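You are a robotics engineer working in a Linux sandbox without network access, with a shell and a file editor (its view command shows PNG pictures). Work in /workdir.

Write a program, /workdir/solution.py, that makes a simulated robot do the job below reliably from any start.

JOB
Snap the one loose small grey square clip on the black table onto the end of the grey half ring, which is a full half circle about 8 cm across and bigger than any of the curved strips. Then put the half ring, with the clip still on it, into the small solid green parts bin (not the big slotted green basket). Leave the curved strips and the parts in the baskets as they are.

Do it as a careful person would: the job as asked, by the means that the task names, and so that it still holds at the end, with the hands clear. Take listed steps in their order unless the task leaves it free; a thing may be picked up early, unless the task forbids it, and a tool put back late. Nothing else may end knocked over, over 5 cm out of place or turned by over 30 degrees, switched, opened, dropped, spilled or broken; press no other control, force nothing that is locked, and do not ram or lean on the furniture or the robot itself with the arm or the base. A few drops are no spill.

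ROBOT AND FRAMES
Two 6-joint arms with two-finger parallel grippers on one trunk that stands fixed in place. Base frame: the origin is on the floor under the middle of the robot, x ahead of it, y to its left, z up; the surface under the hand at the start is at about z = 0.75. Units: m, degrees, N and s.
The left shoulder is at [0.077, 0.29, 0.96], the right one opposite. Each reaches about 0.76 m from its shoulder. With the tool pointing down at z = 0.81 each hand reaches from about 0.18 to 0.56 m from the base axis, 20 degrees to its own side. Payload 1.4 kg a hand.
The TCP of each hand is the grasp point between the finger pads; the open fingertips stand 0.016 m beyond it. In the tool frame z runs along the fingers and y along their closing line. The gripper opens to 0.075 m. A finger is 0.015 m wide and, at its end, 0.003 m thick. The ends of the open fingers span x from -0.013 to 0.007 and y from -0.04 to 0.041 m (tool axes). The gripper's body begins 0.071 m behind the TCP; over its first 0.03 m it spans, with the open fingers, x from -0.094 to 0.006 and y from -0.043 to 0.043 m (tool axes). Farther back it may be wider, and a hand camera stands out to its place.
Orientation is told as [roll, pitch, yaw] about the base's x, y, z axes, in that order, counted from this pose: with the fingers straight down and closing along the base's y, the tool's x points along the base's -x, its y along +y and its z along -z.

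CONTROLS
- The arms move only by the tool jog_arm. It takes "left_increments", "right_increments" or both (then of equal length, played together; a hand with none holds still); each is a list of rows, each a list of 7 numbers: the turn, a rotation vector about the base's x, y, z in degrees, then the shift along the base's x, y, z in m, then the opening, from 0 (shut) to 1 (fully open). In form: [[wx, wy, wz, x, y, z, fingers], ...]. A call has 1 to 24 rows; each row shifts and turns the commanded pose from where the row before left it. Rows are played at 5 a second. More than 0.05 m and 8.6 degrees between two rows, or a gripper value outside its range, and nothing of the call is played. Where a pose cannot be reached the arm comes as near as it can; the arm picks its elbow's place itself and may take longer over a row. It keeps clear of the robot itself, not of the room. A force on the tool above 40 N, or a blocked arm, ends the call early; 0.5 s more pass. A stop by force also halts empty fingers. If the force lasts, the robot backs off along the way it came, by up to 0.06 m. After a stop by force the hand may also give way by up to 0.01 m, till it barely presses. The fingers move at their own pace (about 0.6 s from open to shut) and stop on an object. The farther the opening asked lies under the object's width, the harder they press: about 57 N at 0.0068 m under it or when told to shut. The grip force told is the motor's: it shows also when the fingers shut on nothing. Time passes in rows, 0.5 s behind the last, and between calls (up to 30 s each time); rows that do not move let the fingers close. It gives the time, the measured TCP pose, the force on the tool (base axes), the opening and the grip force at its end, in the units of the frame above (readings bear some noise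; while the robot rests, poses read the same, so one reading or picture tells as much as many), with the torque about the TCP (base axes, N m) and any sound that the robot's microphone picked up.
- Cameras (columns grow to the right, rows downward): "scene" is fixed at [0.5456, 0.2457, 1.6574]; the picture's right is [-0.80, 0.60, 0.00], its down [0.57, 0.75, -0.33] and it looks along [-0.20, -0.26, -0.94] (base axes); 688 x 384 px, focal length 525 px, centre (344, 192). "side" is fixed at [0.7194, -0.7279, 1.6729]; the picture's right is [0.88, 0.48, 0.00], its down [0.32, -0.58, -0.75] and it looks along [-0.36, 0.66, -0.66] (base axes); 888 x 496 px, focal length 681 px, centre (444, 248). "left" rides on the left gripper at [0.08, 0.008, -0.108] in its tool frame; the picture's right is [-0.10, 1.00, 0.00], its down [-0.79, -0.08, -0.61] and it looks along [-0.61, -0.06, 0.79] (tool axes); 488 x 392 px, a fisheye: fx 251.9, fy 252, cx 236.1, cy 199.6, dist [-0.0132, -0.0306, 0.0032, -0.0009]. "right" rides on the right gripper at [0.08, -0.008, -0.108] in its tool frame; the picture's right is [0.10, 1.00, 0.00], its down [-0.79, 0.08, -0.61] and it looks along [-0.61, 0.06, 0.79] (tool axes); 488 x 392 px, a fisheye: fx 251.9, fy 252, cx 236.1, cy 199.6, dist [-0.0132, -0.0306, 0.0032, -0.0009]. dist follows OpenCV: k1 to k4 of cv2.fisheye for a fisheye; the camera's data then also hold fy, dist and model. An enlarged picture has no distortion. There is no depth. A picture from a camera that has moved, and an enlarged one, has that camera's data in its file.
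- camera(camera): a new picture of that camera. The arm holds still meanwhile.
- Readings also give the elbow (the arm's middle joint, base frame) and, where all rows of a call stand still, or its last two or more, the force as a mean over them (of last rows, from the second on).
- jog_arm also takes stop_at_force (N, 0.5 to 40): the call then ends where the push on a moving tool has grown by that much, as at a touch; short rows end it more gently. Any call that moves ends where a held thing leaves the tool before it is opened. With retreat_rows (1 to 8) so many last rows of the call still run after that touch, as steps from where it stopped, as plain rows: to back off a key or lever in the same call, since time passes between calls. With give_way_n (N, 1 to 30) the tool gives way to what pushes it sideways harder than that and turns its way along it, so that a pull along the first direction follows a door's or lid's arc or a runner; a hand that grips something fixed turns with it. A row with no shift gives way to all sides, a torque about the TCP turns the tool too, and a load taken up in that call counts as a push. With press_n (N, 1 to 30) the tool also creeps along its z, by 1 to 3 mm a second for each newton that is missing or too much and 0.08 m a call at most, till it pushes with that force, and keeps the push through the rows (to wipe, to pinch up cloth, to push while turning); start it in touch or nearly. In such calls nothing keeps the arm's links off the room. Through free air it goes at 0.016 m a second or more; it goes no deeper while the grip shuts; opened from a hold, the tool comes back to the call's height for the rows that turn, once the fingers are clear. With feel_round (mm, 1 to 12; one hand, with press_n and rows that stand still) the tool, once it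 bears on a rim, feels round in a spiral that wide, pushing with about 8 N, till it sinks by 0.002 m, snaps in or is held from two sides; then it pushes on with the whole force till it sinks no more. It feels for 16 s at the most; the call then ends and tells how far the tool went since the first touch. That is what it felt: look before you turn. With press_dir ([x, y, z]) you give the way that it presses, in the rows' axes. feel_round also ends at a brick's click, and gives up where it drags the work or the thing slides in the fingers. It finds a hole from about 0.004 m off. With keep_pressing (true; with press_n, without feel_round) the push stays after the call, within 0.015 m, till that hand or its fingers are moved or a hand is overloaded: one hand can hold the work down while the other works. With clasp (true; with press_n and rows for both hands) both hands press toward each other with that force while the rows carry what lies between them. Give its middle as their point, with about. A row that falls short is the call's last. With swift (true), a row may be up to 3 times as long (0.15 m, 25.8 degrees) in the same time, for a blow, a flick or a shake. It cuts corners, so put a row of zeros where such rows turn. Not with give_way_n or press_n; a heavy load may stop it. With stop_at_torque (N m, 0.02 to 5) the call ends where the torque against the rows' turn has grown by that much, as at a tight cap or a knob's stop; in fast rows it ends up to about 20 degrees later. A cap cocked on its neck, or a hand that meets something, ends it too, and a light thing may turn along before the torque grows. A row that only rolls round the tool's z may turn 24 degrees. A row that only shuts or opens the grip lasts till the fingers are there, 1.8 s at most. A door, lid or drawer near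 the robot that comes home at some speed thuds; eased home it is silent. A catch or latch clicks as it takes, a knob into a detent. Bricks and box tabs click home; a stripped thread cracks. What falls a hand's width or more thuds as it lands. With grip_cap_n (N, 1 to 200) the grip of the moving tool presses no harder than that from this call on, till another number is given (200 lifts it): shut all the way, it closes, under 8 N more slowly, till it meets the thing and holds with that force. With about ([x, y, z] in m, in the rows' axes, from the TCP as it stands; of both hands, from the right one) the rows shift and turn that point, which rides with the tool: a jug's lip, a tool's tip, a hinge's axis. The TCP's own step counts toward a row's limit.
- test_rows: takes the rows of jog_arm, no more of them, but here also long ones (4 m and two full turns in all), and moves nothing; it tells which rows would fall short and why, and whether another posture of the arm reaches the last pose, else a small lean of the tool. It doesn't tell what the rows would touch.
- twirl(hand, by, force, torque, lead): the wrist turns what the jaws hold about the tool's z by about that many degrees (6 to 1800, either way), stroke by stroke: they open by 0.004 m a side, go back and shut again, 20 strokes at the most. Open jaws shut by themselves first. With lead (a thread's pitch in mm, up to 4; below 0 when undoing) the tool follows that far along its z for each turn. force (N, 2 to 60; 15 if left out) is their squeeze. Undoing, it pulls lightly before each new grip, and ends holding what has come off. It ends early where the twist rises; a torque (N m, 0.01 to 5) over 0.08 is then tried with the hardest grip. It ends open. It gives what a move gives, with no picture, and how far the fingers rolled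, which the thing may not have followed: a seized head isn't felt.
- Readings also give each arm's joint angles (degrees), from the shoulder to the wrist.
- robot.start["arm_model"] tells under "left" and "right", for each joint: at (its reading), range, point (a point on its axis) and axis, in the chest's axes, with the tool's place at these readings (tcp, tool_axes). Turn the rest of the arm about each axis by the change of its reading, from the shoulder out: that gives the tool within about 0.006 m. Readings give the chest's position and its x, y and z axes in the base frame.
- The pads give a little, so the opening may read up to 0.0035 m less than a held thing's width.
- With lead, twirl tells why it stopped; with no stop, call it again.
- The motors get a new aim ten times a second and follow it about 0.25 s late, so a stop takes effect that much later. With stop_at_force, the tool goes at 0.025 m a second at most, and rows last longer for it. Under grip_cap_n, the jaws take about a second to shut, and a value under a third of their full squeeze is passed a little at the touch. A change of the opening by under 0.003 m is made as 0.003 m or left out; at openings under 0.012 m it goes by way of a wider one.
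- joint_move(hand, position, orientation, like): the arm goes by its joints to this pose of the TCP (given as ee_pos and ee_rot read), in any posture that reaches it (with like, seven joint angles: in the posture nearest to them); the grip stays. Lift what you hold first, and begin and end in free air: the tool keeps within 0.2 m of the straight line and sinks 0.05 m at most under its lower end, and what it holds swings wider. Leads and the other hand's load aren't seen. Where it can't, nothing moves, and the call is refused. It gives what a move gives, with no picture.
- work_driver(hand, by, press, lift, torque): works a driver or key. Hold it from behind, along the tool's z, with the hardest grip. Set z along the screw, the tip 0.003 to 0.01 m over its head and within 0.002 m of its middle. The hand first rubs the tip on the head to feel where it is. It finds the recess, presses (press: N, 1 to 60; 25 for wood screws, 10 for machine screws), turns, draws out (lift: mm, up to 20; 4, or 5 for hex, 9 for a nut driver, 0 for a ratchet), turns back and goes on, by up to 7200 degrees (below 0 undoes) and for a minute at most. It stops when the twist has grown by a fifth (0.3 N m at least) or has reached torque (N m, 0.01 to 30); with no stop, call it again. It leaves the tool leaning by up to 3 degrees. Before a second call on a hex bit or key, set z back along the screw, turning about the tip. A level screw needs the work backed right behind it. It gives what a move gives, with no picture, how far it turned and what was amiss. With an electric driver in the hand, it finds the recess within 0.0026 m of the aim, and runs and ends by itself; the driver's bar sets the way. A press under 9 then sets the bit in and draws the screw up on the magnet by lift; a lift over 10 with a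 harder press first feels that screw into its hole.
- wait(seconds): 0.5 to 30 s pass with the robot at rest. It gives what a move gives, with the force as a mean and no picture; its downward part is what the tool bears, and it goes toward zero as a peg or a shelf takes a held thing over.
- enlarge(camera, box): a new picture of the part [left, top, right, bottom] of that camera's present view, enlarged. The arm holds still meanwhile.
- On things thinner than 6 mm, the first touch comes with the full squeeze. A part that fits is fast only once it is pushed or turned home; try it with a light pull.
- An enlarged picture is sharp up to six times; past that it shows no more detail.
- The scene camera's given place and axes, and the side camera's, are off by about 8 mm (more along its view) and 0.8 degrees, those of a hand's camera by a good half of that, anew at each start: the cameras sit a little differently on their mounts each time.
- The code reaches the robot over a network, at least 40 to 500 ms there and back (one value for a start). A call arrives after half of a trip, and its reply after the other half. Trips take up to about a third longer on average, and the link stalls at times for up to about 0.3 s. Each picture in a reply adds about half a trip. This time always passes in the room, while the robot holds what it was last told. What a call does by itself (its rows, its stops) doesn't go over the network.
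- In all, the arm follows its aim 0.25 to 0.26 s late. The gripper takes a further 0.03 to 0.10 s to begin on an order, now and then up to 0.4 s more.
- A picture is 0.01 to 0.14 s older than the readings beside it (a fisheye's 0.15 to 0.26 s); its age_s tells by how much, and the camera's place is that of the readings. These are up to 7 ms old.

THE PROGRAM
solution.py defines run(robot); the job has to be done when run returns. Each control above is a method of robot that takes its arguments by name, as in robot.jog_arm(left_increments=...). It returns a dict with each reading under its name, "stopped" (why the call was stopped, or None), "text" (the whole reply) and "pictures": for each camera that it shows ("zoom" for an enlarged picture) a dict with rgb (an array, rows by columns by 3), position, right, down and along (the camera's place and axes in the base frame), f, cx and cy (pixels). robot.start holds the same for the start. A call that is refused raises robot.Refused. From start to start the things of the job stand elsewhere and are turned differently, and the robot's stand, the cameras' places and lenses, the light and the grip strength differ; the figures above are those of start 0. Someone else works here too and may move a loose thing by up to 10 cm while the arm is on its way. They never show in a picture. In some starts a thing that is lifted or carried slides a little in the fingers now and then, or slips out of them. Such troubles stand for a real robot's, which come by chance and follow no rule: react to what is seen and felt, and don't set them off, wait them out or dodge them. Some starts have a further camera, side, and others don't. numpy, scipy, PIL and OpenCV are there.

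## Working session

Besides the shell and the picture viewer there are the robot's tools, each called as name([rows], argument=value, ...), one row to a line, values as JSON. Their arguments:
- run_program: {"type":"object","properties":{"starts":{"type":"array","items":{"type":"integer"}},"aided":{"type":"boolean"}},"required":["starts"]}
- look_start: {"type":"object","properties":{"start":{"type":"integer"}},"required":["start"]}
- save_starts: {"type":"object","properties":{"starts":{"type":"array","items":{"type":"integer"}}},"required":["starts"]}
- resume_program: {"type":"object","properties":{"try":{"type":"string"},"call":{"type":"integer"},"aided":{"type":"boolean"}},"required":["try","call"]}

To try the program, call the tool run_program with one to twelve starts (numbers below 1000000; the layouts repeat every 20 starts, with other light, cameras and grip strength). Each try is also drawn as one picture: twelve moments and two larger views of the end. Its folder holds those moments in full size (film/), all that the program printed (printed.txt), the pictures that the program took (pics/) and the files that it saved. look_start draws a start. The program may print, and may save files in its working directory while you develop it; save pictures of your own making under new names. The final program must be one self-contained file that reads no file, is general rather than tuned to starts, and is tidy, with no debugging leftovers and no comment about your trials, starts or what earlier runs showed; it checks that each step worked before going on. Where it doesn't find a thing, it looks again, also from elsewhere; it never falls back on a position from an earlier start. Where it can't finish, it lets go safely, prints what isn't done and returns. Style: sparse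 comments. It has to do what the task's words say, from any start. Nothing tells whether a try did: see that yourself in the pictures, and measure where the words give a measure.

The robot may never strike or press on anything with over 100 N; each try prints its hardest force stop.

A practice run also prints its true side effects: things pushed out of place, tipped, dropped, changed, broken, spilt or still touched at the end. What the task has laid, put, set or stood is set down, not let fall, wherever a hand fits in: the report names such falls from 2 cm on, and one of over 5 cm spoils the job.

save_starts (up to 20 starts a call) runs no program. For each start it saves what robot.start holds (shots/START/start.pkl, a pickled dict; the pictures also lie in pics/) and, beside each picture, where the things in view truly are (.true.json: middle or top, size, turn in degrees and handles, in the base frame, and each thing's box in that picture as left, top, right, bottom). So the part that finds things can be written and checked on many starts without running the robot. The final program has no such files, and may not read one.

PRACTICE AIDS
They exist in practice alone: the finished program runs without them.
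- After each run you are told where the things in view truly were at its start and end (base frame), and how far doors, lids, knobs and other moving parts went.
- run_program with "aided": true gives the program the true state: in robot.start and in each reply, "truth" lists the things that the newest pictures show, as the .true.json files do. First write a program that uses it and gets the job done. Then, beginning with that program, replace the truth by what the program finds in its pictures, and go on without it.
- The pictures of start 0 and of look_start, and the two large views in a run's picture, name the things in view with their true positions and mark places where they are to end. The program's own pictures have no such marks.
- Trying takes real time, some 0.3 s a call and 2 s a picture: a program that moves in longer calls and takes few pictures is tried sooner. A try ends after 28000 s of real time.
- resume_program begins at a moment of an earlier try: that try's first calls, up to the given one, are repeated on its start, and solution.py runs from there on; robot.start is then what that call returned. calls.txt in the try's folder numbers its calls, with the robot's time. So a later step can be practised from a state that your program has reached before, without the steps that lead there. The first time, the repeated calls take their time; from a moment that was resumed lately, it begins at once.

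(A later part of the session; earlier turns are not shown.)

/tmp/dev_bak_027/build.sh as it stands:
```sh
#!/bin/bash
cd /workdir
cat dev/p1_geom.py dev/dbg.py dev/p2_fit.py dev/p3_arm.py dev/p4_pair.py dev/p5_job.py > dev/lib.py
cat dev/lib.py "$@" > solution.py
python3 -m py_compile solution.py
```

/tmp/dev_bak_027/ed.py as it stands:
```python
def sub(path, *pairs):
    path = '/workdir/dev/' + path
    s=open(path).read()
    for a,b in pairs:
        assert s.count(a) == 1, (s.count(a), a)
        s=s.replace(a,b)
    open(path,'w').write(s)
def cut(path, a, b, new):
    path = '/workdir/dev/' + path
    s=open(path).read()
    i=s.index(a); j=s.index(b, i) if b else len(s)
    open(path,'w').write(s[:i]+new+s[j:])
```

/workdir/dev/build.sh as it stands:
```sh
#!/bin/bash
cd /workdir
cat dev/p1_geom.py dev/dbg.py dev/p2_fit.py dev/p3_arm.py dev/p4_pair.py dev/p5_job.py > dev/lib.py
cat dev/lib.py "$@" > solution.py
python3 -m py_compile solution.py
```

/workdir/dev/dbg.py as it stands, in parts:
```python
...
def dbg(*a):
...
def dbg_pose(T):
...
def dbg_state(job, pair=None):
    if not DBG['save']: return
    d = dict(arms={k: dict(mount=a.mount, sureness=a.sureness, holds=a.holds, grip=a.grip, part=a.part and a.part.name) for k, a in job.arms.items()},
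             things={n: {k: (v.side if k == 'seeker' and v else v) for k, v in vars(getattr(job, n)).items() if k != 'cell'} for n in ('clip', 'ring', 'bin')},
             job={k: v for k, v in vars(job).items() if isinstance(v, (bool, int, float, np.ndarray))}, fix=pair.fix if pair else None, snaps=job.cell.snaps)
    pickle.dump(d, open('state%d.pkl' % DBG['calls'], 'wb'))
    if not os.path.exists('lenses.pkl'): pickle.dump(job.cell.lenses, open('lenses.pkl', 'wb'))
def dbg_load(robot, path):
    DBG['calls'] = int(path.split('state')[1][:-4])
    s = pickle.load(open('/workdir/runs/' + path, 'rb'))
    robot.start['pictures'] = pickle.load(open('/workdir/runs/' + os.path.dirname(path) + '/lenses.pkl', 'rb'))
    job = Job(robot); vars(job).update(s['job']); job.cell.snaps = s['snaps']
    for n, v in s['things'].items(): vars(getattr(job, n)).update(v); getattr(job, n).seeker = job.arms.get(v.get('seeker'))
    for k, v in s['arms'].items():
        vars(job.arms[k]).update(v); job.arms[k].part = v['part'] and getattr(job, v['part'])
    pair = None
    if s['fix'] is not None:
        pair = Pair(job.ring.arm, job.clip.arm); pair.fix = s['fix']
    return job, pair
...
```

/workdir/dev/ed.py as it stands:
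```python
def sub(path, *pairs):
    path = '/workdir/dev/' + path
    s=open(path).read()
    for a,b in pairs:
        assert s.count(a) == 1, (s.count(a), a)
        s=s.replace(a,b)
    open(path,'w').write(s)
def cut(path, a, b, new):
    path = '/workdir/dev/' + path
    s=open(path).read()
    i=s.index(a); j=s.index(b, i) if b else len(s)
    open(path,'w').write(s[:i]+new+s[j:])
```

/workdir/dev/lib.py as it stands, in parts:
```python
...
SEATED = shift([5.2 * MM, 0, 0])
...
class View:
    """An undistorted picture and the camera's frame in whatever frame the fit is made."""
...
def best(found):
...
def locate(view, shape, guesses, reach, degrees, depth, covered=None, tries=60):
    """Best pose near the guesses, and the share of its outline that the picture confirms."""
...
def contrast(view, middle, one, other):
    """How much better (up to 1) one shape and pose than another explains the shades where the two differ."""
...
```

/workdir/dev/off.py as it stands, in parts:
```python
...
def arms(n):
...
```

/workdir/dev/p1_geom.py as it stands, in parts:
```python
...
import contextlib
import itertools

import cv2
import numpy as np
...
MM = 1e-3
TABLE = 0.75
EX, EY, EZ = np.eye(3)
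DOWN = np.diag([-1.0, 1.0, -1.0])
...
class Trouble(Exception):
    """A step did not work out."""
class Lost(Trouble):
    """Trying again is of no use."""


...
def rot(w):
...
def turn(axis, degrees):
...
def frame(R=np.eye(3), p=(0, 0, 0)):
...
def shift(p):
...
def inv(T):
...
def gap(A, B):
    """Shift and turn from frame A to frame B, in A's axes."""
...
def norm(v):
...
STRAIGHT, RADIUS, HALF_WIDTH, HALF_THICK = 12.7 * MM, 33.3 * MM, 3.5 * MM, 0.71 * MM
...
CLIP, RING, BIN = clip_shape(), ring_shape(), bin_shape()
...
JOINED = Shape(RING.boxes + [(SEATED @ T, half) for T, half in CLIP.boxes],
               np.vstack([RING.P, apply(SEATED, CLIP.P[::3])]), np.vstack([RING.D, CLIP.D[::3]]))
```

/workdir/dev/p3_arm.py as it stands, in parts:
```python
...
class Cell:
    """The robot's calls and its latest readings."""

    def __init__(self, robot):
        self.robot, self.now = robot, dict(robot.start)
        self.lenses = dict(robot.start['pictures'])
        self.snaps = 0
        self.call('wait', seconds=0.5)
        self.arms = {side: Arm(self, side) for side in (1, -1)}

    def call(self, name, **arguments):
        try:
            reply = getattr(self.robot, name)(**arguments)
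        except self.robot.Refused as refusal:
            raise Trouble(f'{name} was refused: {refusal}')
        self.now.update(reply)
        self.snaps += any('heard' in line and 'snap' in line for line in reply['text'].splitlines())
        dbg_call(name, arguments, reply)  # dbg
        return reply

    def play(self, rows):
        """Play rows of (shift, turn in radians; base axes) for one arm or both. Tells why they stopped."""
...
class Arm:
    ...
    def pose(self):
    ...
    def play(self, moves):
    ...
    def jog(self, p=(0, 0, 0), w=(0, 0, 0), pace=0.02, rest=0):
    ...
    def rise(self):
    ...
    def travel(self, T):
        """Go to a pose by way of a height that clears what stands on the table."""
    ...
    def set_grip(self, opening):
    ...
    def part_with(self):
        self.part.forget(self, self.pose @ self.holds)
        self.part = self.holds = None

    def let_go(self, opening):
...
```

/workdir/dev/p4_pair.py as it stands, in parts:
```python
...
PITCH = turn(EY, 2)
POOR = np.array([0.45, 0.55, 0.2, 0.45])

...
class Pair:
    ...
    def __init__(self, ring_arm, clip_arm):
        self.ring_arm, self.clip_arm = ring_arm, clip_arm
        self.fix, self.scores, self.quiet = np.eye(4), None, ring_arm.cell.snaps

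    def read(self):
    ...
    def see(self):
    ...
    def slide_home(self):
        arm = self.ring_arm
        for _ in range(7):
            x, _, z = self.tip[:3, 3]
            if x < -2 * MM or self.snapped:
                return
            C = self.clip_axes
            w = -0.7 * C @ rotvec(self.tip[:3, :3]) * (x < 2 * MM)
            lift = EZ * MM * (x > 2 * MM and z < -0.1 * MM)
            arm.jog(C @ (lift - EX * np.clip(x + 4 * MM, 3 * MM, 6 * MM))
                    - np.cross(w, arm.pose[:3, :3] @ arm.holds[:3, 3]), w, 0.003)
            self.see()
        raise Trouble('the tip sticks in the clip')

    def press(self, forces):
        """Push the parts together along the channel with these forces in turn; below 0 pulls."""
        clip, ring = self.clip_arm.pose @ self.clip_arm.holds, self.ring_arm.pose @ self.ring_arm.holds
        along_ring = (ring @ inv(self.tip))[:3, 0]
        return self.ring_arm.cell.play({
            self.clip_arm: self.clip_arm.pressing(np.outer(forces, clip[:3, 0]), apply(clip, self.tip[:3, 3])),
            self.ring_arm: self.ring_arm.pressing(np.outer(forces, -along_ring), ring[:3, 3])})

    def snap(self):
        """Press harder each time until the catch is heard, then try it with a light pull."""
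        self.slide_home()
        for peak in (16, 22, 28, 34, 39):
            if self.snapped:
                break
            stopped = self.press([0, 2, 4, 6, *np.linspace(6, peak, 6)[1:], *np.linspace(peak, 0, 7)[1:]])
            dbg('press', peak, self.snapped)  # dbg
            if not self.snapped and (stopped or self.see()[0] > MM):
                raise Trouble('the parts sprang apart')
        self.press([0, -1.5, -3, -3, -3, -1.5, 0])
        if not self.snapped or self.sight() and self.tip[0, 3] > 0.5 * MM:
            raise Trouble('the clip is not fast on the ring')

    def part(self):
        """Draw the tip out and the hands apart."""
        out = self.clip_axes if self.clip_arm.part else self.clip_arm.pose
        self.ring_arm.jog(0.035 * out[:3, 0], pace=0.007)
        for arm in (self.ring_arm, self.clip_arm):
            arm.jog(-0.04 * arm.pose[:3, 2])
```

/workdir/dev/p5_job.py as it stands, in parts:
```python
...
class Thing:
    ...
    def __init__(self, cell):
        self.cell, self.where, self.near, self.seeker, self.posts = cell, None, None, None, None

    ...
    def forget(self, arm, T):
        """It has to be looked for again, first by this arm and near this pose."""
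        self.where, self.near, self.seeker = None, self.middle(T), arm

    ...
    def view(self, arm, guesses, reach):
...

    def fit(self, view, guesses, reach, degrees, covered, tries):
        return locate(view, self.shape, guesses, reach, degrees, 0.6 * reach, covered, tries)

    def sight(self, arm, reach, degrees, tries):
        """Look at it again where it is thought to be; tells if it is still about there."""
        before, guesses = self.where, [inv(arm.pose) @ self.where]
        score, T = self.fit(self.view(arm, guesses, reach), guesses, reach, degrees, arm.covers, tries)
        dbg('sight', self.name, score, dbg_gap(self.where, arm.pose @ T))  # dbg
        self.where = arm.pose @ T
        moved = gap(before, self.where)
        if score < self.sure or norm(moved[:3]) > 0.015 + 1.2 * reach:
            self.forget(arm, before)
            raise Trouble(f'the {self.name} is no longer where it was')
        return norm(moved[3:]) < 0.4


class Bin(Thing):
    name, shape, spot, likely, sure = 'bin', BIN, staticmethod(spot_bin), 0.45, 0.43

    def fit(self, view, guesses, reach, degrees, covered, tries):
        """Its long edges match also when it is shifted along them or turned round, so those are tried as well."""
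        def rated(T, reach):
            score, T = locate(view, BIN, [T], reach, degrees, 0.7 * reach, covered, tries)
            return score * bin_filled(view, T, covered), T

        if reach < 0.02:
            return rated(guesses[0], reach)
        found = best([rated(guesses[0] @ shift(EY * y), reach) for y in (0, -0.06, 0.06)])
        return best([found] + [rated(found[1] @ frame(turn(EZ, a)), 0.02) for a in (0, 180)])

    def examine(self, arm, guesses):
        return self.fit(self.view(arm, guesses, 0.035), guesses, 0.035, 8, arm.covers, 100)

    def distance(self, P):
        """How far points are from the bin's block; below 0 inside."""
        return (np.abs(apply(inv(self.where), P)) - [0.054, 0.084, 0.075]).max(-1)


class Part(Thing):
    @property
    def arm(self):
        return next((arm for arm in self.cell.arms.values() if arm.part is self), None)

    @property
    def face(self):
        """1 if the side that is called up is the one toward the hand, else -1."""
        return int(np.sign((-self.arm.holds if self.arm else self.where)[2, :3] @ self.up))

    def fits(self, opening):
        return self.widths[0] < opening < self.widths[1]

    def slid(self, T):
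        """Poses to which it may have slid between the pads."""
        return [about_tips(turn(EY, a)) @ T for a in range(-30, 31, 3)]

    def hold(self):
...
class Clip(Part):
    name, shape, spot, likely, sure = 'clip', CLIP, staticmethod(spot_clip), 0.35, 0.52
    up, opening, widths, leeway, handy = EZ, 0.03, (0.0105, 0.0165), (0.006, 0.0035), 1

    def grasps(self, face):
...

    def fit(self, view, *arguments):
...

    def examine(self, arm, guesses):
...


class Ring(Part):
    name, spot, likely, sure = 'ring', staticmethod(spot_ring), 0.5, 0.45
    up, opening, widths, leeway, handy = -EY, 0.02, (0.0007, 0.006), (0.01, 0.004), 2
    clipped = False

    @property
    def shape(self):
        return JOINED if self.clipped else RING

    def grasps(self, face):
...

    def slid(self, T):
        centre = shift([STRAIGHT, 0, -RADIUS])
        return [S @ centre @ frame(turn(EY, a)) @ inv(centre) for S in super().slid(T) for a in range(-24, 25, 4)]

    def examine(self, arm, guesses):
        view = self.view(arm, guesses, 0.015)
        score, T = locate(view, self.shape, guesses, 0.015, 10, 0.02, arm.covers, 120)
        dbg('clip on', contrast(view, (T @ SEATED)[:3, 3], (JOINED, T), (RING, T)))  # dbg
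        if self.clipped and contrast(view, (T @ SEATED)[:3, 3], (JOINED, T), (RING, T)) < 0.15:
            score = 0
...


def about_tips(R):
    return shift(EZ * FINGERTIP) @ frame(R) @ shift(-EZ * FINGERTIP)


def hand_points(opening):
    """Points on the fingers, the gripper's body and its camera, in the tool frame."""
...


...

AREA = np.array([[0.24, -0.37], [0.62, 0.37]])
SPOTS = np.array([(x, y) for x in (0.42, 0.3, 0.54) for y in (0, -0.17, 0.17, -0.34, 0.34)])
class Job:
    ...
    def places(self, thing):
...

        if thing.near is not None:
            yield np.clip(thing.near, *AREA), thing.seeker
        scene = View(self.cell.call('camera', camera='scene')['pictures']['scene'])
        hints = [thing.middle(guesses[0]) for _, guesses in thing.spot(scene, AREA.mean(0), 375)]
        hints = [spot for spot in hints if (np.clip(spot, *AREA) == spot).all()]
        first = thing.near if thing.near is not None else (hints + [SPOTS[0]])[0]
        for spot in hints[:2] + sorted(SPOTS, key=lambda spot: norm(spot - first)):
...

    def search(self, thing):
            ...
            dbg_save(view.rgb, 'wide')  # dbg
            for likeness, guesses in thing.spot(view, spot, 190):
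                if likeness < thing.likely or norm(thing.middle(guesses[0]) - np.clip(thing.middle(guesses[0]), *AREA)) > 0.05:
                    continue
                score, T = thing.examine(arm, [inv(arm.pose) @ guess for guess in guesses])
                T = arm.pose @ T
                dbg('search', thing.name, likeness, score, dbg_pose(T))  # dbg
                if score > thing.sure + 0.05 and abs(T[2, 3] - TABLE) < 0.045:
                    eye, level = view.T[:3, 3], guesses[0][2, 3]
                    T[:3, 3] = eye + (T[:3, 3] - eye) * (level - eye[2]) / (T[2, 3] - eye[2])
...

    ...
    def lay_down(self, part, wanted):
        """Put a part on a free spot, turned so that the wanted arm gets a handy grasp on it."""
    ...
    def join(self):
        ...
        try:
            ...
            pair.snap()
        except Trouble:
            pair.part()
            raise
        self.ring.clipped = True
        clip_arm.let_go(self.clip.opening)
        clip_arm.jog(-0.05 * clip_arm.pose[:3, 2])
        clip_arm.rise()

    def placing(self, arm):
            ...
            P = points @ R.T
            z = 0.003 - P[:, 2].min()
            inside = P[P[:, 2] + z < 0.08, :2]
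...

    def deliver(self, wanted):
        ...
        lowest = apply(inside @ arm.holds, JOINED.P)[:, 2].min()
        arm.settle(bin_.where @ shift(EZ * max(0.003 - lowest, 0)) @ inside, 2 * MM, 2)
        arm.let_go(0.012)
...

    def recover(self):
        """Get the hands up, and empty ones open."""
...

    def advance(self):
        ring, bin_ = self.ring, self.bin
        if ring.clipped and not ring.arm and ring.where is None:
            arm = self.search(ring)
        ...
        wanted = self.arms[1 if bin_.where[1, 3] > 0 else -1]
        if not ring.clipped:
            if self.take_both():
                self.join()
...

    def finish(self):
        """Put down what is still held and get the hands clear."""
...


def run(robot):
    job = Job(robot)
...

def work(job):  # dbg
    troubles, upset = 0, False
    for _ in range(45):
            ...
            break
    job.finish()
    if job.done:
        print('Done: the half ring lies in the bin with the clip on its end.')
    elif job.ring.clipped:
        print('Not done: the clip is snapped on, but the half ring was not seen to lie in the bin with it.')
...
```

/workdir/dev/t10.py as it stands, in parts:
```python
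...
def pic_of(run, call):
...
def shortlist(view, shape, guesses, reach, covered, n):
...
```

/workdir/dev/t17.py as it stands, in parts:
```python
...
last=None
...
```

```bash
cd /workdir/dev; python3 - <<'E'
from ed import *
sub('p3_arm.py',
("        self.snaps = 0\n", "        self.snapped = False\n"),
("""        self.snaps += any('heard' in line and 'snap' in line for line in reply['text'].splitlines())
""","""        for sound in re.findall(r'snap|pop', ' '.join(re.findall(r'heard.*', reply['text']))):
            self.snapped = sound == 'snap'
"""),
('''"""The robot's calls and its latest readings."""''','''"""The robot's calls, its latest readings, and whether the clip was last heard to snap on or to pop off."""'''),
("""        self.part.forget(self, self.pose @ self.holds)
        self.part = self.holds = None
""","""        if self.part:
            self.part.forget(self, self.pose @ self.holds)
        self.part = self.holds = None
"""))
sub('p1_geom.py',("import itertools\n","import itertools\nimport re\n"),
('"""Trying again is of no use."""','"""Only beginning anew can help."""'))
sub('p4_pair.py',
("""        self.ring_arm, self.clip_arm = ring_arm, clip_arm
        self.fix, self.scores, self.quiet = np.eye(4), None, ring_arm.cell.snaps
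""","""        self.ring_arm, self.clip_arm, self.cell = ring_arm, clip_arm, ring_arm.cell
        self.fix, self.scores = np.eye(4), None
"""),
("""    @property
    def snapped(self):
        return self.ring_arm.cell.snaps > self.quiet

""",""),
("if x < -2 * MM or self.snapped:","if x < -2 * MM or self.cell.snapped:"),
("return self.ring_arm.cell.play({","return self.cell.play({"),
("POOR = np.array([0.45, 0.55, 0.2, 0.45])","POOR = np.array([0.45, 0.55, 0.28, 0.45])"))
cut('p4_pair.py',"    def snap(self):","    def part(self):",'''    def snap(self):
        """Press harder each time until the catch is heard, then try it with a light pull."""
        self.slide_home()
        for peak in (16, 22, 28, 34, 39):
            rise_and_fall = [0, 2, 4, *np.linspace(6, peak, 6), *np.linspace(peak, 0, 7)[1:]]
            stopped = not self.cell.snapped and self.press(rise_and_fall)
            dbg('press', peak, self.cell.snapped)  # dbg
            if self.cell.snapped:
                self.press([0, -1.5, -3, -3, -3, -1.5, 0])
            if self.cell.snapped:
                return
            if stopped or self.see()[0] > MM:
                raise Trouble('the parts sprang apart')
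        raise Trouble('the catch does not take')

''')
sub('p5_job.py',
("""self.cell, self.where, self.near, self.seeker, self.posts = cell, None, None, None, None""","""self.cell, self.where, self.last, self.seeker, self.posts = cell, None, None, None, None"""),
("self.where, self.near, self.seeker = None, self.middle(T), arm","self.where, self.last, self.seeker = None, T, arm"),
("""        found = best([rated(guesses[0] @ shift(EY * y), reach) for y in (0, -0.06, 0.06)])
""","""        found = best([rated(guesses[0] @ frame(turn(EZ, a), EY * y), reach) for y in (0, -0.05, 0.05) for a in (0, 180)])
"""),
("""    name, spot, likely, sure = 'ring', staticmethod(spot_ring), 0.5, 0.45
""","""    name, spot, likely = 'ring', staticmethod(spot_ring), 0.5
"""),
("""    clipped = False

    @property
    def shape(self):
        return JOINED if self.clipped else RING
""","""
    @property
    def shape(self):
        return JOINED if self.cell.snapped else RING

    @property
    def sure(self):
        return 0.45 if self.cell.snapped else 0.58
"""),
("""        centre = shift([STRAIGHT, 0, -RADIUS])
        return [S @ centre @ frame(turn(EY, a)) @ inv(centre) for S in super().slid(T) for a in range(-24, 25, 4)]
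""","""        return [S @ about_centre(turn(EY, a)) for S in super().slid(T) for a in range(-24, 25, 4)]
"""),
("""        view = self.view(arm, guesses, 0.015)
        score, T = locate(view, self.shape, guesses, 0.015, 10, 0.02, arm.covers, 120)
""","""        view = self.view(arm, guesses, 0.025)
        T = locate(view, self.shape, guesses, 0.015, 10, 0.02, arm.covers, 120)[1]
        # The arc also matches when it is turned about its centre or turned over.
        others = [shortlist(view, self.shape, [T @ about_centre(turn(EY, a) @ over) for a in range(-90, 91, 3)],
                            0.004, arm.covers)[0] for over in (np.eye(3), turn(turn(EY, 80) @ EZ, 180))]
        score, T = locate(view, self.shape, [T] + others, 0.005, 4, 0.005, arm.covers, 24)
"""),
("if self.clipped and contrast(","if self.cell.snapped and contrast("),
("""def hand_points(opening):""","""def about_centre(R):
    return shift([STRAIGHT, 0, -RADIUS]) @ frame(R) @ shift([-STRAIGHT, 0, RADIUS])


def hand_points(opening):"""),
("""        if thing.near is not None:
            yield np.clip(thing.near, *AREA), thing.seeker
""","""        last = [] if thing.last is None else [thing.middle(thing.last)]
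        for spot in last:
            yield np.clip(spot, *AREA), thing.seeker
"""),
("first = thing.near if thing.near is not None else (hints + [SPOTS[0]])[0]","first = (last + hints + [SPOTS[0]])[0]"),
("""            for likeness, guesses in thing.spot(view, spot, 190):
                if likeness < thing.likely or norm(thing.middle(guesses[0]) - np.clip(thing.middle(guesses[0]), *AREA)) > 0.05:
                    continue
""","""            candidates = [guesses for likeness, guesses in thing.spot(view, spot, 190) if likeness > thing.likely]
            if thing.last is not None and thing.last[2, 3] < TABLE + 0.03 and norm(thing.middle(thing.last) - spot) < 0.1:
                candidates.append([thing.last])
            for guesses in candidates:
                middle = thing.middle(guesses[0])
                if norm(middle - np.clip(middle, *AREA)) > 0.05:
                    continue
"""),
("dbg('search', thing.name, likeness, score, dbg_pose(T))","dbg('search', thing.name, len(candidates), score, dbg_pose(T))"),
("eye, level = view.T[:3, 3], guesses[0][2, 3]","eye, level = view.T[:3, 3], TABLE + thing.level"),
("name, shape, spot, likely, sure = 'bin', BIN, staticmethod(spot_bin), 0.45, 0.43","name, shape, spot, likely, sure, level = 'bin', BIN, staticmethod(spot_bin), 0.45, 0.43, 0"),
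("name, shape, spot, likely, sure = 'clip', CLIP, staticmethod(spot_clip), 0.35, 0.52","name, shape, spot, likely, sure, level = 'clip', CLIP, staticmethod(spot_clip), 0.35, 0.52, 0.0022"),
("name, spot, likely = 'ring', staticmethod(spot_ring), 0.5","name, spot, likely, level = 'ring', staticmethod(spot_ring), 0.5, HALF_WIDTH"),
("""        except Trouble:
            pair.part()
            raise
        self.ring.clipped = True
""","""        except Trouble:
            if not self.cell.snapped:
                pair.part()
                raise
        if not ring_arm.part:
            ring_arm.jog(-0.05 * ring_arm.pose[:3, 2])
            clip_arm.jog(-EZ * 0.025, pace=0.005)
"""),
("z = 0.003 - P[:, 2].min()","z = FLOOR - P[:, 2].min()"),
("max(0.003 - lowest, 0)","max(FLOOR - lowest, 0)"),
("AREA = np.array(","FLOOR = 6 * MM\nAREA = np.array("),
("if ring.clipped and not ring.arm and ring.where is None:","if self.cell.snapped and not ring.arm and ring.where is None:"),
("        if not ring.clipped:\n","        if not self.cell.snapped:\n"),
("elif job.ring.clipped:","elif job.cell.snapped:"),
)
cut('p5_job.py',"    def recover(self):","    def advance(self):",'''    def recover(self, anew):
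        """Get the hands up and empty ones open; to begin anew, also put everything down."""
        for arm in self.arms.values():
            if not arm.part and arm.opening < 0.011:
                arm.set_grip(0.012)
            arm.rise()
        if anew:
            self.put_down()
            for thing in (self.clip, self.ring, self.bin):
                thing.where = None

''')
cut('p5_job.py',"    def finish(self):","def run(robot):",'''    def put_down(self):
        for arm in self.arms.values():
            if arm.part:
                with contextlib.suppress(Trouble):
                    self.lay_down(arm.part, arm)

    def finish(self):
        self.put_down()
        for arm in self.arms.values():
            with contextlib.suppress(Trouble):
                arm.travel(frame(DOWN, [0.3, 0.25 * arm.side, TABLE + 0.2]))


''')
cut('p5_job.py',"    troubles, upset = 0, False","    job.finish()",'''    patience, upset = 18, None
    for _ in range(60):
        try:
            if upset:
                job.recover(isinstance(upset, Lost))
            upset = None
            job.advance()
            dbg_state(job)  # dbg
        except Trouble as trouble:
            dbg('TROUBLE', trouble)  # dbg
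            patience, upset = patience - (6 if isinstance(trouble, Lost) else 1), trouble
            print(f'{"Trying again" if patience > 0 else "Giving up"}: {trouble}.')
        if job.done or patience <= 0:
            break
''')
sub('dbg.py',("snaps=job.cell.snaps)","snapped=job.cell.snapped)"),("job.cell.snaps = s['snaps']","job.cell.snapped = s.get('snapped', s.get('snaps', 0) > 0)"),
("for n, v in s['things'].items(): vars","for n, v in s['things'].items(): v.pop('clipped', 0); vars"))
E
./build.sh; grep -n "clipped\|\.near" p*.py
cat > t20.py <<'E'
from t10 import *
import time
# ring examine from poor guesses, on recorded search pictures
class A:
    def __init__(s, pic): s.pic=pic
    def look(s,P,m): return View(s.pic)
    def covers(s,P,e): return np.zeros(len(P),bool)
class C: snapped=False
for run in sorted(glob.glob('/workdir/runs/02[89]_*')):
    run=os.path.basename(run)
    for l in open(f'/workdir/runs/{run}/log.txt'):
        if 'TEXT heard: snap' in l: C.snapped=True
        if 'calibrate' in l and int(l[1:].split()[0])<8: C.snapped=False
        if 'search ring' in l and float(l.split()[5])>0.55:
            c=int(l[1:].split()[0]); import re
            n=[float(x) for x in re.findall(r'-?\d+\.?\d*',l.split('ring')[1])]
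            T=frame(rot(np.radians(n[5:8])),np.array(n[2:5])*MM); r=Ring(C); a=A(pic_of(run,c))
            t=time.time(); s0,T0=r.examine(a,[T]); out=['%.2f (%.1fs)'%(s0,time.time()-t)]
            over=turn(turn(EY,80)@EZ,180)
            for R in (turn(EY,35),turn(EY,-60),over,turn(EY,40)@over):
                s,T1=r.examine(a,[T0@about_centre(R)]); g=gap(T0,T1)
                out.append('%.2f (%2.0f %3.0f)'%(s,norm(g[:3])/MM,np.degrees(norm(g[3:]))))
            print(run,c,C.snapped,' | '.join(out),flush=True)
E
python3 t20.py
```

```text
[0 0] clip on -0.395
[0 0] clip on -0.394
[0 0] clip on -0.392
[0 0] clip on -0.392
[0 0] clip on -0.393
028_start3 24 False 0.92 (0.9s) | 0.92 ( 0   0) | 0.92 ( 0   0) | 0.92 ( 0   0) | 0.92 ( 0   0)
[0 0] clip on 0.509
[0 0] clip on 0.442
[0 0] clip on 0.128
[0 0] clip on 0.449
[0 0] clip on 0.603
028_start3 167 True 0.45 (1.1s) | 0.51 ( 8   2) | 0.00 (10   8) | 0.51 ( 8   2) | 0.59 ( 2  14)
[0 0] clip on -0.351
[0 0] clip on 0.017
[0 0] clip on -0.353
[0 0] clip on -0.351
[0 0] clip on -0.353
028_start4 23 False 0.89 (0.9s) | 0.70 (69 180) | 0.89 ( 0   0) | 0.89 ( 0   0) | 0.89 ( 0   0)
[0 0] clip on 0.729
[0 0] clip on -0.019
[0 0] clip on 0.729
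[0 0] clip on 0.729
[0 0] clip on 0.726
028_start4 155 True 0.61 (1.1s) | 0.00 (76 163) | 0.61 ( 0   0) | 0.61 ( 0   0) | 0.61 ( 0   0)
[0 0] clip on -0.387
[0 0] clip on -0.387
[0 0] clip on -0.388
[0 0] clip on -0.388
[0 0] clip on -0.388
028_start7 22 False 0.90 (0.9s) | 0.90 ( 0   0) | 0.90 ( 0   0) | 0.90 ( 0   0) | 0.90 ( 0   0)
[0 0] clip on 0.611
[0 0] clip on 0.611
[0 0] clip on 0.216
[0 0] clip on 0.249
[0 0] clip on 0.611
028_start7 132 True 0.59 (1.1s) | 0.59 ( 0   0) | 0.47 (36  26) | 0.41 (67 170) | 0.59 ( 0   0)
[0 0] clip on -0.406
[0 0] clip on 0.154
[0 0] clip on 0.103
[0 0] clip on 0.154
[0 0] clip on -0.4
028_start9 24 True 0.00 (1.1s) | 0.62 (70 180) | 0.00 (16  16) | 0.62 (70 180) | 0.00 ( 0   0)
[0 0] clip on 0.591
[0 0] clip on 0.591
[0 0] clip on 0.591
[0 0] clip on 0.589
[0 0] clip on 0.591
028_start9 238 True 0.70 (1.1s) | 0.70 ( 0   0) | 0.70 ( 0   0) | 0.69 ( 0   0) | 0.69 ( 0   0)
[0 0] clip on -0.189
[0 0] clip on -0.189
[0 0] clip on -0.189
[0 0] clip on -0.19
[0 0] clip on -0.189
029_start10 25 False 0.83 (0.8s) | 0.84 ( 0   0) | 0.84 ( 0   0) | 0.84 ( 0   0) | 0.84 ( 0   0)
[0 0] clip on 0.613
[0 0] clip on -0.035
[0 0] clip on 0.613
[0 0] clip on 0.613
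[0 0] clip on -0.004
029_start10 156 True 0.65 (1.1s) | 0.00 (68 173) | 0.65 ( 0   0) | 0.65 ( 0   0) | 0.00 (68 173)
[0 0] clip on -0.389
[0 0] clip on -0.389
[0 0] clip on -0.389
[0 0] clip on -0.389
[0 0] clip on -0.389
029_start12 35 False 0.90 (0.9s) | 0.90 ( 0   0) | 0.90 ( 0   0) | 0.90 ( 0   0) | 0.90 ( 0   0)
[0 0] clip on 0.71
[0 0] clip on 0.71
[0 0] clip on 0.71
[0 0] clip on 0.068
[0 0] clip on 0.708
029_start12 141 True 0.59 (1.1s) | 0.59 ( 0   0) | 0.59 ( 0   0) | 0.00 (21  13) | 0.59 ( 0   0)
[0 0] clip on -0.436
[0 0] clip on -0.436
[0 0] clip on -0.435
[0 0] clip on -0.435
[0 0] clip on -0.435
029_start13 40 False 0.91 (0.9s) | 0.91 ( 0   0) | 0.91 ( 0   0) | 0.91 ( 0   0) | 0.91 ( 0   0)
[0 0] clip on 0.607
[0 0] clip on 0.089
[0 0] clip on 0.607
[0 0] clip on 0.607
[0 0] clip on 0.608
029_start13 160 True 0.67 (1.0s) | 0.00 ( 4   8) | 0.67 ( 0   0) | 0.67 ( 0   0) | 0.67 ( 0   0)
[0 0] clip on -0.323
[0 0] clip on -0.323
[0 0] clip on -0.323
[0 0] clip on -0.323
[0 0] clip on -0.323
029_start14 30 False 0.89 (0.9s) | 0.89 ( 0   0) | 0.89 ( 0   0) | 0.89 ( 0   0) | 0.89 ( 0   0)
```

```bash
cd /workdir/dev; python3 - <<'E'
from ed import *
cut('p5_job.py',"    def examine(self, arm, guesses):\n        view = self.view(arm, guesses, 0.025)","def about_tips",'''    def fit(self, view, guesses, reach, degrees, covered, tries):
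        """The arc also matches when it is turned about its centre or turned over, so those are tried as well."""
        score, T = super().fit(view, guesses, reach, degrees, covered, tries)
        if reach < 0.01:
            return score, T
        others = [shortlist(view, self.shape, [T @ about_centre(turn(EY, a) @ over) for a in range(-90, 91, 3)],
                            0.004, covered)[0] for over in (np.eye(3), turn(turn(EY, 80) @ EZ, 180))]
        return locate(view, self.shape, [T] + others, 0.005, 5, 0.006, covered, 36)

    def examine(self, arm, guesses):
        view = self.view(arm, guesses, 0.025)
        T = locate(view, self.shape, guesses, 0.015, 10, 0.02, arm.covers, 120)[1]
        score, T = self.fit(view, [T], 0.012, 6, arm.covers, 36)
        dbg('clip on', contrast(view, (T @ SEATED)[:3, 3], (JOINED, T), (RING, T)))  # dbg
        if self.cell.snapped and contrast(view, (T @ SEATED)[:3, 3], (JOINED, T), (RING, T)) < 0.25:
            score = 0
        return score, T


''')
E
./build.sh; python3 t20.py | grep -v "clip on"
```

```text
028_start3 24 False 0.92 (1.2s) | 0.92 ( 0   0) | 0.92 ( 0   0) | 0.92 ( 0   0) | 0.92 ( 0   0)
028_start3 167 True 0.59 (1.4s) | 0.00 (68 175) | 0.50 ( 5  17) | 0.50 (12  22) | 0.59 ( 0   0)
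028_start4 23 False 0.89 (1.2s) | 0.57 (44  24) | 0.89 ( 0   0) | 0.89 ( 0   0) | 0.89 ( 0   0)
028_start4 155 True 0.61 (1.5s) | 0.00 (38  47) | 0.61 ( 0   0) | 0.00 (68 175) | 0.60 ( 0   0)
028_start7 22 False 0.90 (1.1s) | 0.90 ( 0   0) | 0.90 ( 0   0) | 0.90 ( 0   0) | 0.90 ( 0   0)
028_start7 132 True 0.59 (1.3s) | 0.59 ( 0   0) | 0.59 ( 0   0) | 0.00 (66 171) | 0.59 ( 0   0)
028_start9 24 True 0.00 (1.3s) | 0.00 (70 180) | 0.00 ( 0   0) | 0.00 (70 180) | 0.00 (70 180)
028_start9 238 True 0.70 (1.3s) | 0.70 ( 0   0) | 0.69 ( 0   0) | 0.70 ( 0   0) | 0.69 ( 0   0)
029_start10 25 False 0.84 (1.1s) | 0.84 ( 0   0) | 0.83 ( 0   0) | 0.84 ( 0   0) | 0.84 ( 0   0)
029_start10 156 True 0.65 (1.3s) | 0.00 (69 173) | 0.65 ( 0   0) | 0.65 ( 0   0) | 0.65 ( 0   0)
029_start12 35 False 0.90 (1.1s) | 0.57 (48  39) | 0.90 ( 0   0) | 0.90 ( 0   0) | 0.90 ( 0   0)
029_start12 141 True 0.59 (1.4s) | 0.59 ( 0   0) | 0.59 ( 0   0) | 0.00 (69 175) | 0.59 ( 0   0)
029_start13 40 False 0.91 (1.2s) | 0.91 ( 0   0) | 0.91 ( 0   0) | 0.91 ( 0   0) | 0.91 ( 0   0)
029_start13 160 True 0.67 (1.4s) | 0.67 ( 0   0) | 0.67 ( 0   1) | 0.67 ( 0   1) | 0.67 ( 0   0)
029_start14 30 False 0.89 (1.2s) | 0.90 ( 0   0) | 0.89 ( 0   0) | 0.89 ( 0   0) | 0.90 ( 0   0)
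```

run_program(starts=[14,15,16,17,18,19])

```text
start 14: the program ran to its end; ended at 230 s after 153 calls; force stops 0; side effects: none; picture: runs/030_start14/film.png
truly, at the start (base frame, m): half ring middle [0.452, -0.025, 0.754], turned -103.0 degrees; green spare bin middle [0.522, 0.203, 0.787], turned -129.0 degrees; grey clip middle [0.427, -0.17, 0.752], turned -90.0 degrees; counter key middle [0.479, -0.29, 0.808], slid to -0.0 (shut 0.0, open 0.006); tally counter middle [0.475, -0.29, 0.773], turned -90.0 degrees; reset knob middle [0.477, -0.319, 0.78], turned to -0.0 degrees (shut 0.0, open 360.0)
truly, at the end (base frame, m): half ring middle [0.504, 0.209, 0.759], turned 74.0 degrees; green spare bin middle [0.522, 0.203, 0.787], turned -129.0 degrees; counter key middle [0.479, -0.29, 0.808], slid to -0.0 (shut 0.0, open 0.006); tally counter middle [0.475, -0.29, 0.773], turned -90.0 degrees; reset knob middle [0.477, -0.319, 0.78], turned to -0.0 degrees (shut 0.0, open 360.0); grey clip middle [0.524, 0.241, 0.762], turned 70.0 degrees; parts scale tare button middle [0.464, -0.523, 0.769], slid to -0.0 (shut 0.0, open 0.002); parts scale middle [0.55, -0.468, 0.759], turned -90.0 degrees
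truly, parts that move: counter key slides from 0 (shut) to 6 (open) mm: -0 at the start, -0 to -0 on the way, -0 at the end; reset knob turns from 0 (shut) to 360 (open) degrees: -0 at the start, -0 to -0 on the way, -0 at the end; parts scale tare button slides from 0 (shut) to 2 (open) mm: -0 at the start, -0 to -0 on the way, -0 at the end
Done: the half ring lies in the bin with the clip on its end.

start 15: the program ran to its end; ended at 190 s after 138 calls; force stops 0; side effects: none; picture: runs/030_start15/film.png
truly, at the start (base frame, m): half ring middle [0.402, 0.025, 0.754], turned -103.0 degrees; green spare bin middle [0.521, 0.279, 0.787], turned 26.0 degrees; grey clip middle [0.377, -0.12, 0.752], turned -90.0 degrees; counter key middle [0.429, -0.24, 0.808], slid to -0.0 (shut 0.0, open 0.006); tally counter middle [0.425, -0.24, 0.773], turned -90.0 degrees; reset knob middle [0.427, -0.269, 0.78], turned to -0.0 degrees (shut 0.0, open 360.0)
truly, at the end (base frame, m): half ring middle [0.522, 0.282, 0.759], turned 31.0 degrees; green spare bin middle [0.527, 0.281, 0.787], turned 27.0 degrees; counter key middle [0.429, -0.24, 0.808], slid to -0.0 (shut 0.0, open 0.006); reset knob middle [0.427, -0.269, 0.78], turned to -0.0 degrees (shut 0.0, open 360.0); tally counter middle [0.425, -0.24, 0.773], turned -90.0 degrees; parts scale tare button middle [0.414, -0.473, 0.769], slid to -0.0 (shut 0.0, open 0.002); grey clip middle [0.559, 0.292, 0.762], turned 28.0 degrees; parts scale middle [0.5, -0.418, 0.759], turned -90.0 degrees; small screwdriver middle [0.666, -0.185, 0.757], turned -140.0 degrees
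truly, parts that move: counter key slides from 0 (shut) to 6 (open) mm: -0 at the start, -0 to -0 on the way, -0 at the end; reset knob turns from 0 (shut) to 360 (open) degrees: -0 at the start, -0 to -0 on the way, -0 at the end; parts scale tare button slides from 0 (shut) to 2 (open) mm: -0 at the start, -0 to -0 on the way, -0 at the end
Done: the half ring lies in the bin with the clip on its end.

start 16: the program ran to its end; ended at 441 s after 286 calls; force stops 0; side effects: none; picture: runs/030_start16/film.png
truly, at the start (base frame, m): half ring middle [0.402, -0.025, 0.754], turned -103.0 degrees; green spare bin middle [0.55, 0.247, 0.787], turned 106.0 degrees; parts scale tare button middle [0.414, -0.523, 0.769], slid to -0.0 (shut 0.0, open 0.002); counter key middle [0.429, -0.29, 0.808], slid to -0.0 (shut 0.0, open 0.006); reset knob middle [0.427, -0.319, 0.78], turned to -0.0 degrees (shut 0.0, open 360.0); tally counter middle [0.425, -0.29, 0.773], turned -90.0 degrees; parts scale middle [0.5, -0.468, 0.759], turned -90.0 degrees; grey clip middle [0.377, -0.17, 0.752], turned -90.0 degrees
truly, at the end (base frame, m): half ring middle [0.337, 0.009, 0.754], turned 18.0 degrees; green spare bin middle [0.55, 0.247, 0.788], turned 106.0 degrees; counter key middle [0.429, -0.29, 0.808], slid to -0.0 (shut 0.0, open 0.006); tally counter middle [0.425, -0.29, 0.773], turned -90.0 degrees; reset knob middle [0.427, -0.319, 0.78], turned to -0.0 degrees (shut 0.0, open 360.0); grey clip middle [0.532, 0.228, 0.756], turned 127.0 degrees; parts scale tare button middle [0.414, -0.523, 0.769], slid to -0.0 (shut 0.0, open 0.002); parts scale middle [0.5, -0.468, 0.759], turned -90.0 degrees; small screwdriver middle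 [0.666, -0.235, 0.757], turned -140.0 degrees
truly, parts that move: parts scale tare button slides from 0 (shut) to 2 (open) mm: -0 at the start, -0 to -0 on the way, -0 at the end; counter key slides from 0 (shut) to 6 (open) mm: -0 at the start, -0 to -0 on the way, -0 at the end; reset knob turns from 0 (shut) to 360 (open) degrees: -0 at the start, -0 to -0 on the way, -0 at the end
Trying again: the tip sticks in the clip.
Trying again: the clip slipped out of the fingers.
Trying again: the clip is no longer where it was.
Trying again: the clip lies out of reach.
Trying again: the clip lies out of reach.
Giving up: the clip lies out of reach.
Not done: the clip is not on the half ring, and the ring is not in the bin.

start 17: the program ran to its end; ended at 467 s after 333 calls; force stops 0; side effects: none; picture: runs/030_start17/film.png
truly, at the start (base frame, m): half ring middle [0.402, -0.075, 0.754], turned -103.0 degrees; green spare bin middle [0.536, 0.187, 0.787], turned 30.0 degrees; grey clip middle [0.377, -0.22, 0.752], turned -90.0 degrees; counter key middle [0.429, -0.34, 0.808], slid to -0.0 (shut 0.0, open 0.006); tally counter middle [0.425, -0.34, 0.773], turned -90.0 degrees; reset knob middle [0.427, -0.369, 0.78], turned to -0.0 degrees (shut 0.0, open 360.0)
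truly, at the end (base frame, m): half ring middle [0.337, 0.017, 0.754], turned 31.0 degrees; green spare bin middle [0.536, 0.187, 0.787], turned 30.0 degrees; counter key middle [0.429, -0.34, 0.808], slid to -0.0 (shut 0.0, open 0.006); tally counter middle [0.425, -0.34, 0.773], turned -90.0 degrees; reset knob middle [0.427, -0.369, 0.78], turned to -0.0 degrees (shut 0.0, open 360.0); parts scale middle [0.5, -0.518, 0.759], turned -90.0 degrees; parts scale tare button middle [0.414, -0.573, 0.769], slid to -0.0 (shut 0.0, open 0.002); small screwdriver middle [0.666, -0.285, 0.757], turned -140.0 degrees; grey clip middle [0.426, 0.625, 0.752], turned 129.0 degrees
truly, parts that move: counter key slides from 0 (shut) to 6 (open) mm: -0 at the start, -0 to -0 on the way, -0 at the end; reset knob turns from 0 (shut) to 360 (open) degrees: -0 at the start, -0 to -0 on the way, -0 at the end; parts scale tare button slides from 0 (shut) to 2 (open) mm: -0 at the start, -0 to -0 on the way, -0 at the end
Trying again: the tip sticks in the clip.
Trying again: the clip slipped out of the fingers.
Trying again: the clip lies out of reach.
Trying again: the clip is no longer where it was.
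Trying again: the clip lies out of reach.
Giving up: the clip lies out of reach.
Not done: the clip is not on the half ring, and the ring is not in the bin.

start 18: the program ran to its end; ended at 194 s after 140 calls; force stops 0; side effects: none; picture: runs/030_start18/film.png
truly, at the start (base frame, m): half ring middle [0.452, -0.025, 0.754], turned -103.0 degrees; green spare bin middle [0.534, 0.212, 0.787], turned 130.0 degrees; grey clip middle [0.427, -0.17, 0.752], turned -90.0 degrees; counter key middle [0.479, -0.29, 0.808], slid to -0.0 (shut 0.0, open 0.006); tally counter middle [0.475, -0.29, 0.773], turned -90.0 degrees; reset knob middle [0.477, -0.319, 0.78], turned to -0.0 degrees (shut 0.0, open 360.0)
truly, at the end (base frame, m): half ring middle [0.52, 0.21, 0.759], turned 59.0 degrees; green spare bin middle [0.534, 0.212, 0.787], turned 130.0 degrees; counter key middle [0.479, -0.29, 0.808], slid to -0.0 (shut 0.0, open 0.006); tally counter middle [0.475, -0.29, 0.773], turned -90.0 degrees; reset knob middle [0.477, -0.319, 0.78], turned to -0.0 degrees (shut 0.0, open 360.0); grey clip middle [0.548, 0.236, 0.762], turned 52.0 degrees; parts scale tare button middle [0.464, -0.523, 0.769], slid to -0.0 (shut 0.0, open 0.002); parts scale middle [0.55, -0.468, 0.759], turned -90.0 degrees
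truly, parts that move: counter key slides from 0 (shut) to 6 (open) mm: -0 at the start, -0 to -0 on the way, -0 at the end; reset knob turns from 0 (shut) to 360 (open) degrees: -0 at the start, -0 to -0 on the way, -0 at the end; parts scale tare button slides from 0 (shut) to 2 (open) mm: -0 at the start, -0 to -0 on the way, -0 at the end
Done: the half ring lies in the bin with the clip on its end.

start 19: the program ran to its end; ended at 219 s after 164 calls; force stops 0; side effects: none; picture: runs/030_start19/film.png
truly, at the start (base frame, m): half ring middle [0.402, -0.025, 0.754], turned -103.0 degrees; green spare bin middle [0.479, 0.263, 0.787], turned -84.0 degrees; parts scale tare button middle [0.414, -0.523, 0.769], slid to -0.0 (shut 0.0, open 0.002); counter key middle [0.429, -0.29, 0.808], slid to -0.0 (shut 0.0, open 0.006); reset knob middle [0.427, -0.319, 0.78], turned to -0.0 degrees (shut 0.0, open 360.0); tally counter middle [0.425, -0.29, 0.773], turned -90.0 degrees; parts scale middle [0.5, -0.468, 0.759], turned -90.0 degrees; grey clip middle [0.377, -0.17, 0.752], turned -90.0 degrees
truly, at the end (base frame, m): half ring middle [0.467, 0.268, 0.759], turned 64.0 degrees; green spare bin middle [0.479, 0.264, 0.787], turned -83.0 degrees; counter key middle [0.429, -0.29, 0.808], slid to -0.0 (shut 0.0, open 0.006); tally counter middle [0.425, -0.29, 0.773], turned -90.0 degrees; reset knob middle [0.427, -0.319, 0.78], turned to -0.0 degrees (shut 0.0, open 360.0); grey clip middle [0.493, 0.296, 0.762], turned 57.0 degrees; parts scale tare button middle [0.414, -0.523, 0.769], slid to -0.0 (shut 0.0, open 0.002); parts scale middle [0.5, -0.468, 0.759], turned -90.0 degrees; small screwdriver middle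 [0.666, -0.235, 0.757], turned -140.0 degrees
truly, parts that move: parts scale tare button slides from 0 (shut) to 2 (open) mm: -0 at the start, -0 to -0 on the way, -0 at the end; counter key slides from 0 (shut) to 6 (open) mm: -0 at the start, -0 to -0 on the way, -0 at the end; reset knob turns from 0 (shut) to 360 (open) degrees: -0 at the start, -0 to -0 on the way, -0 at the end
Done: the half ring lies in the bin with the clip on its end.
```

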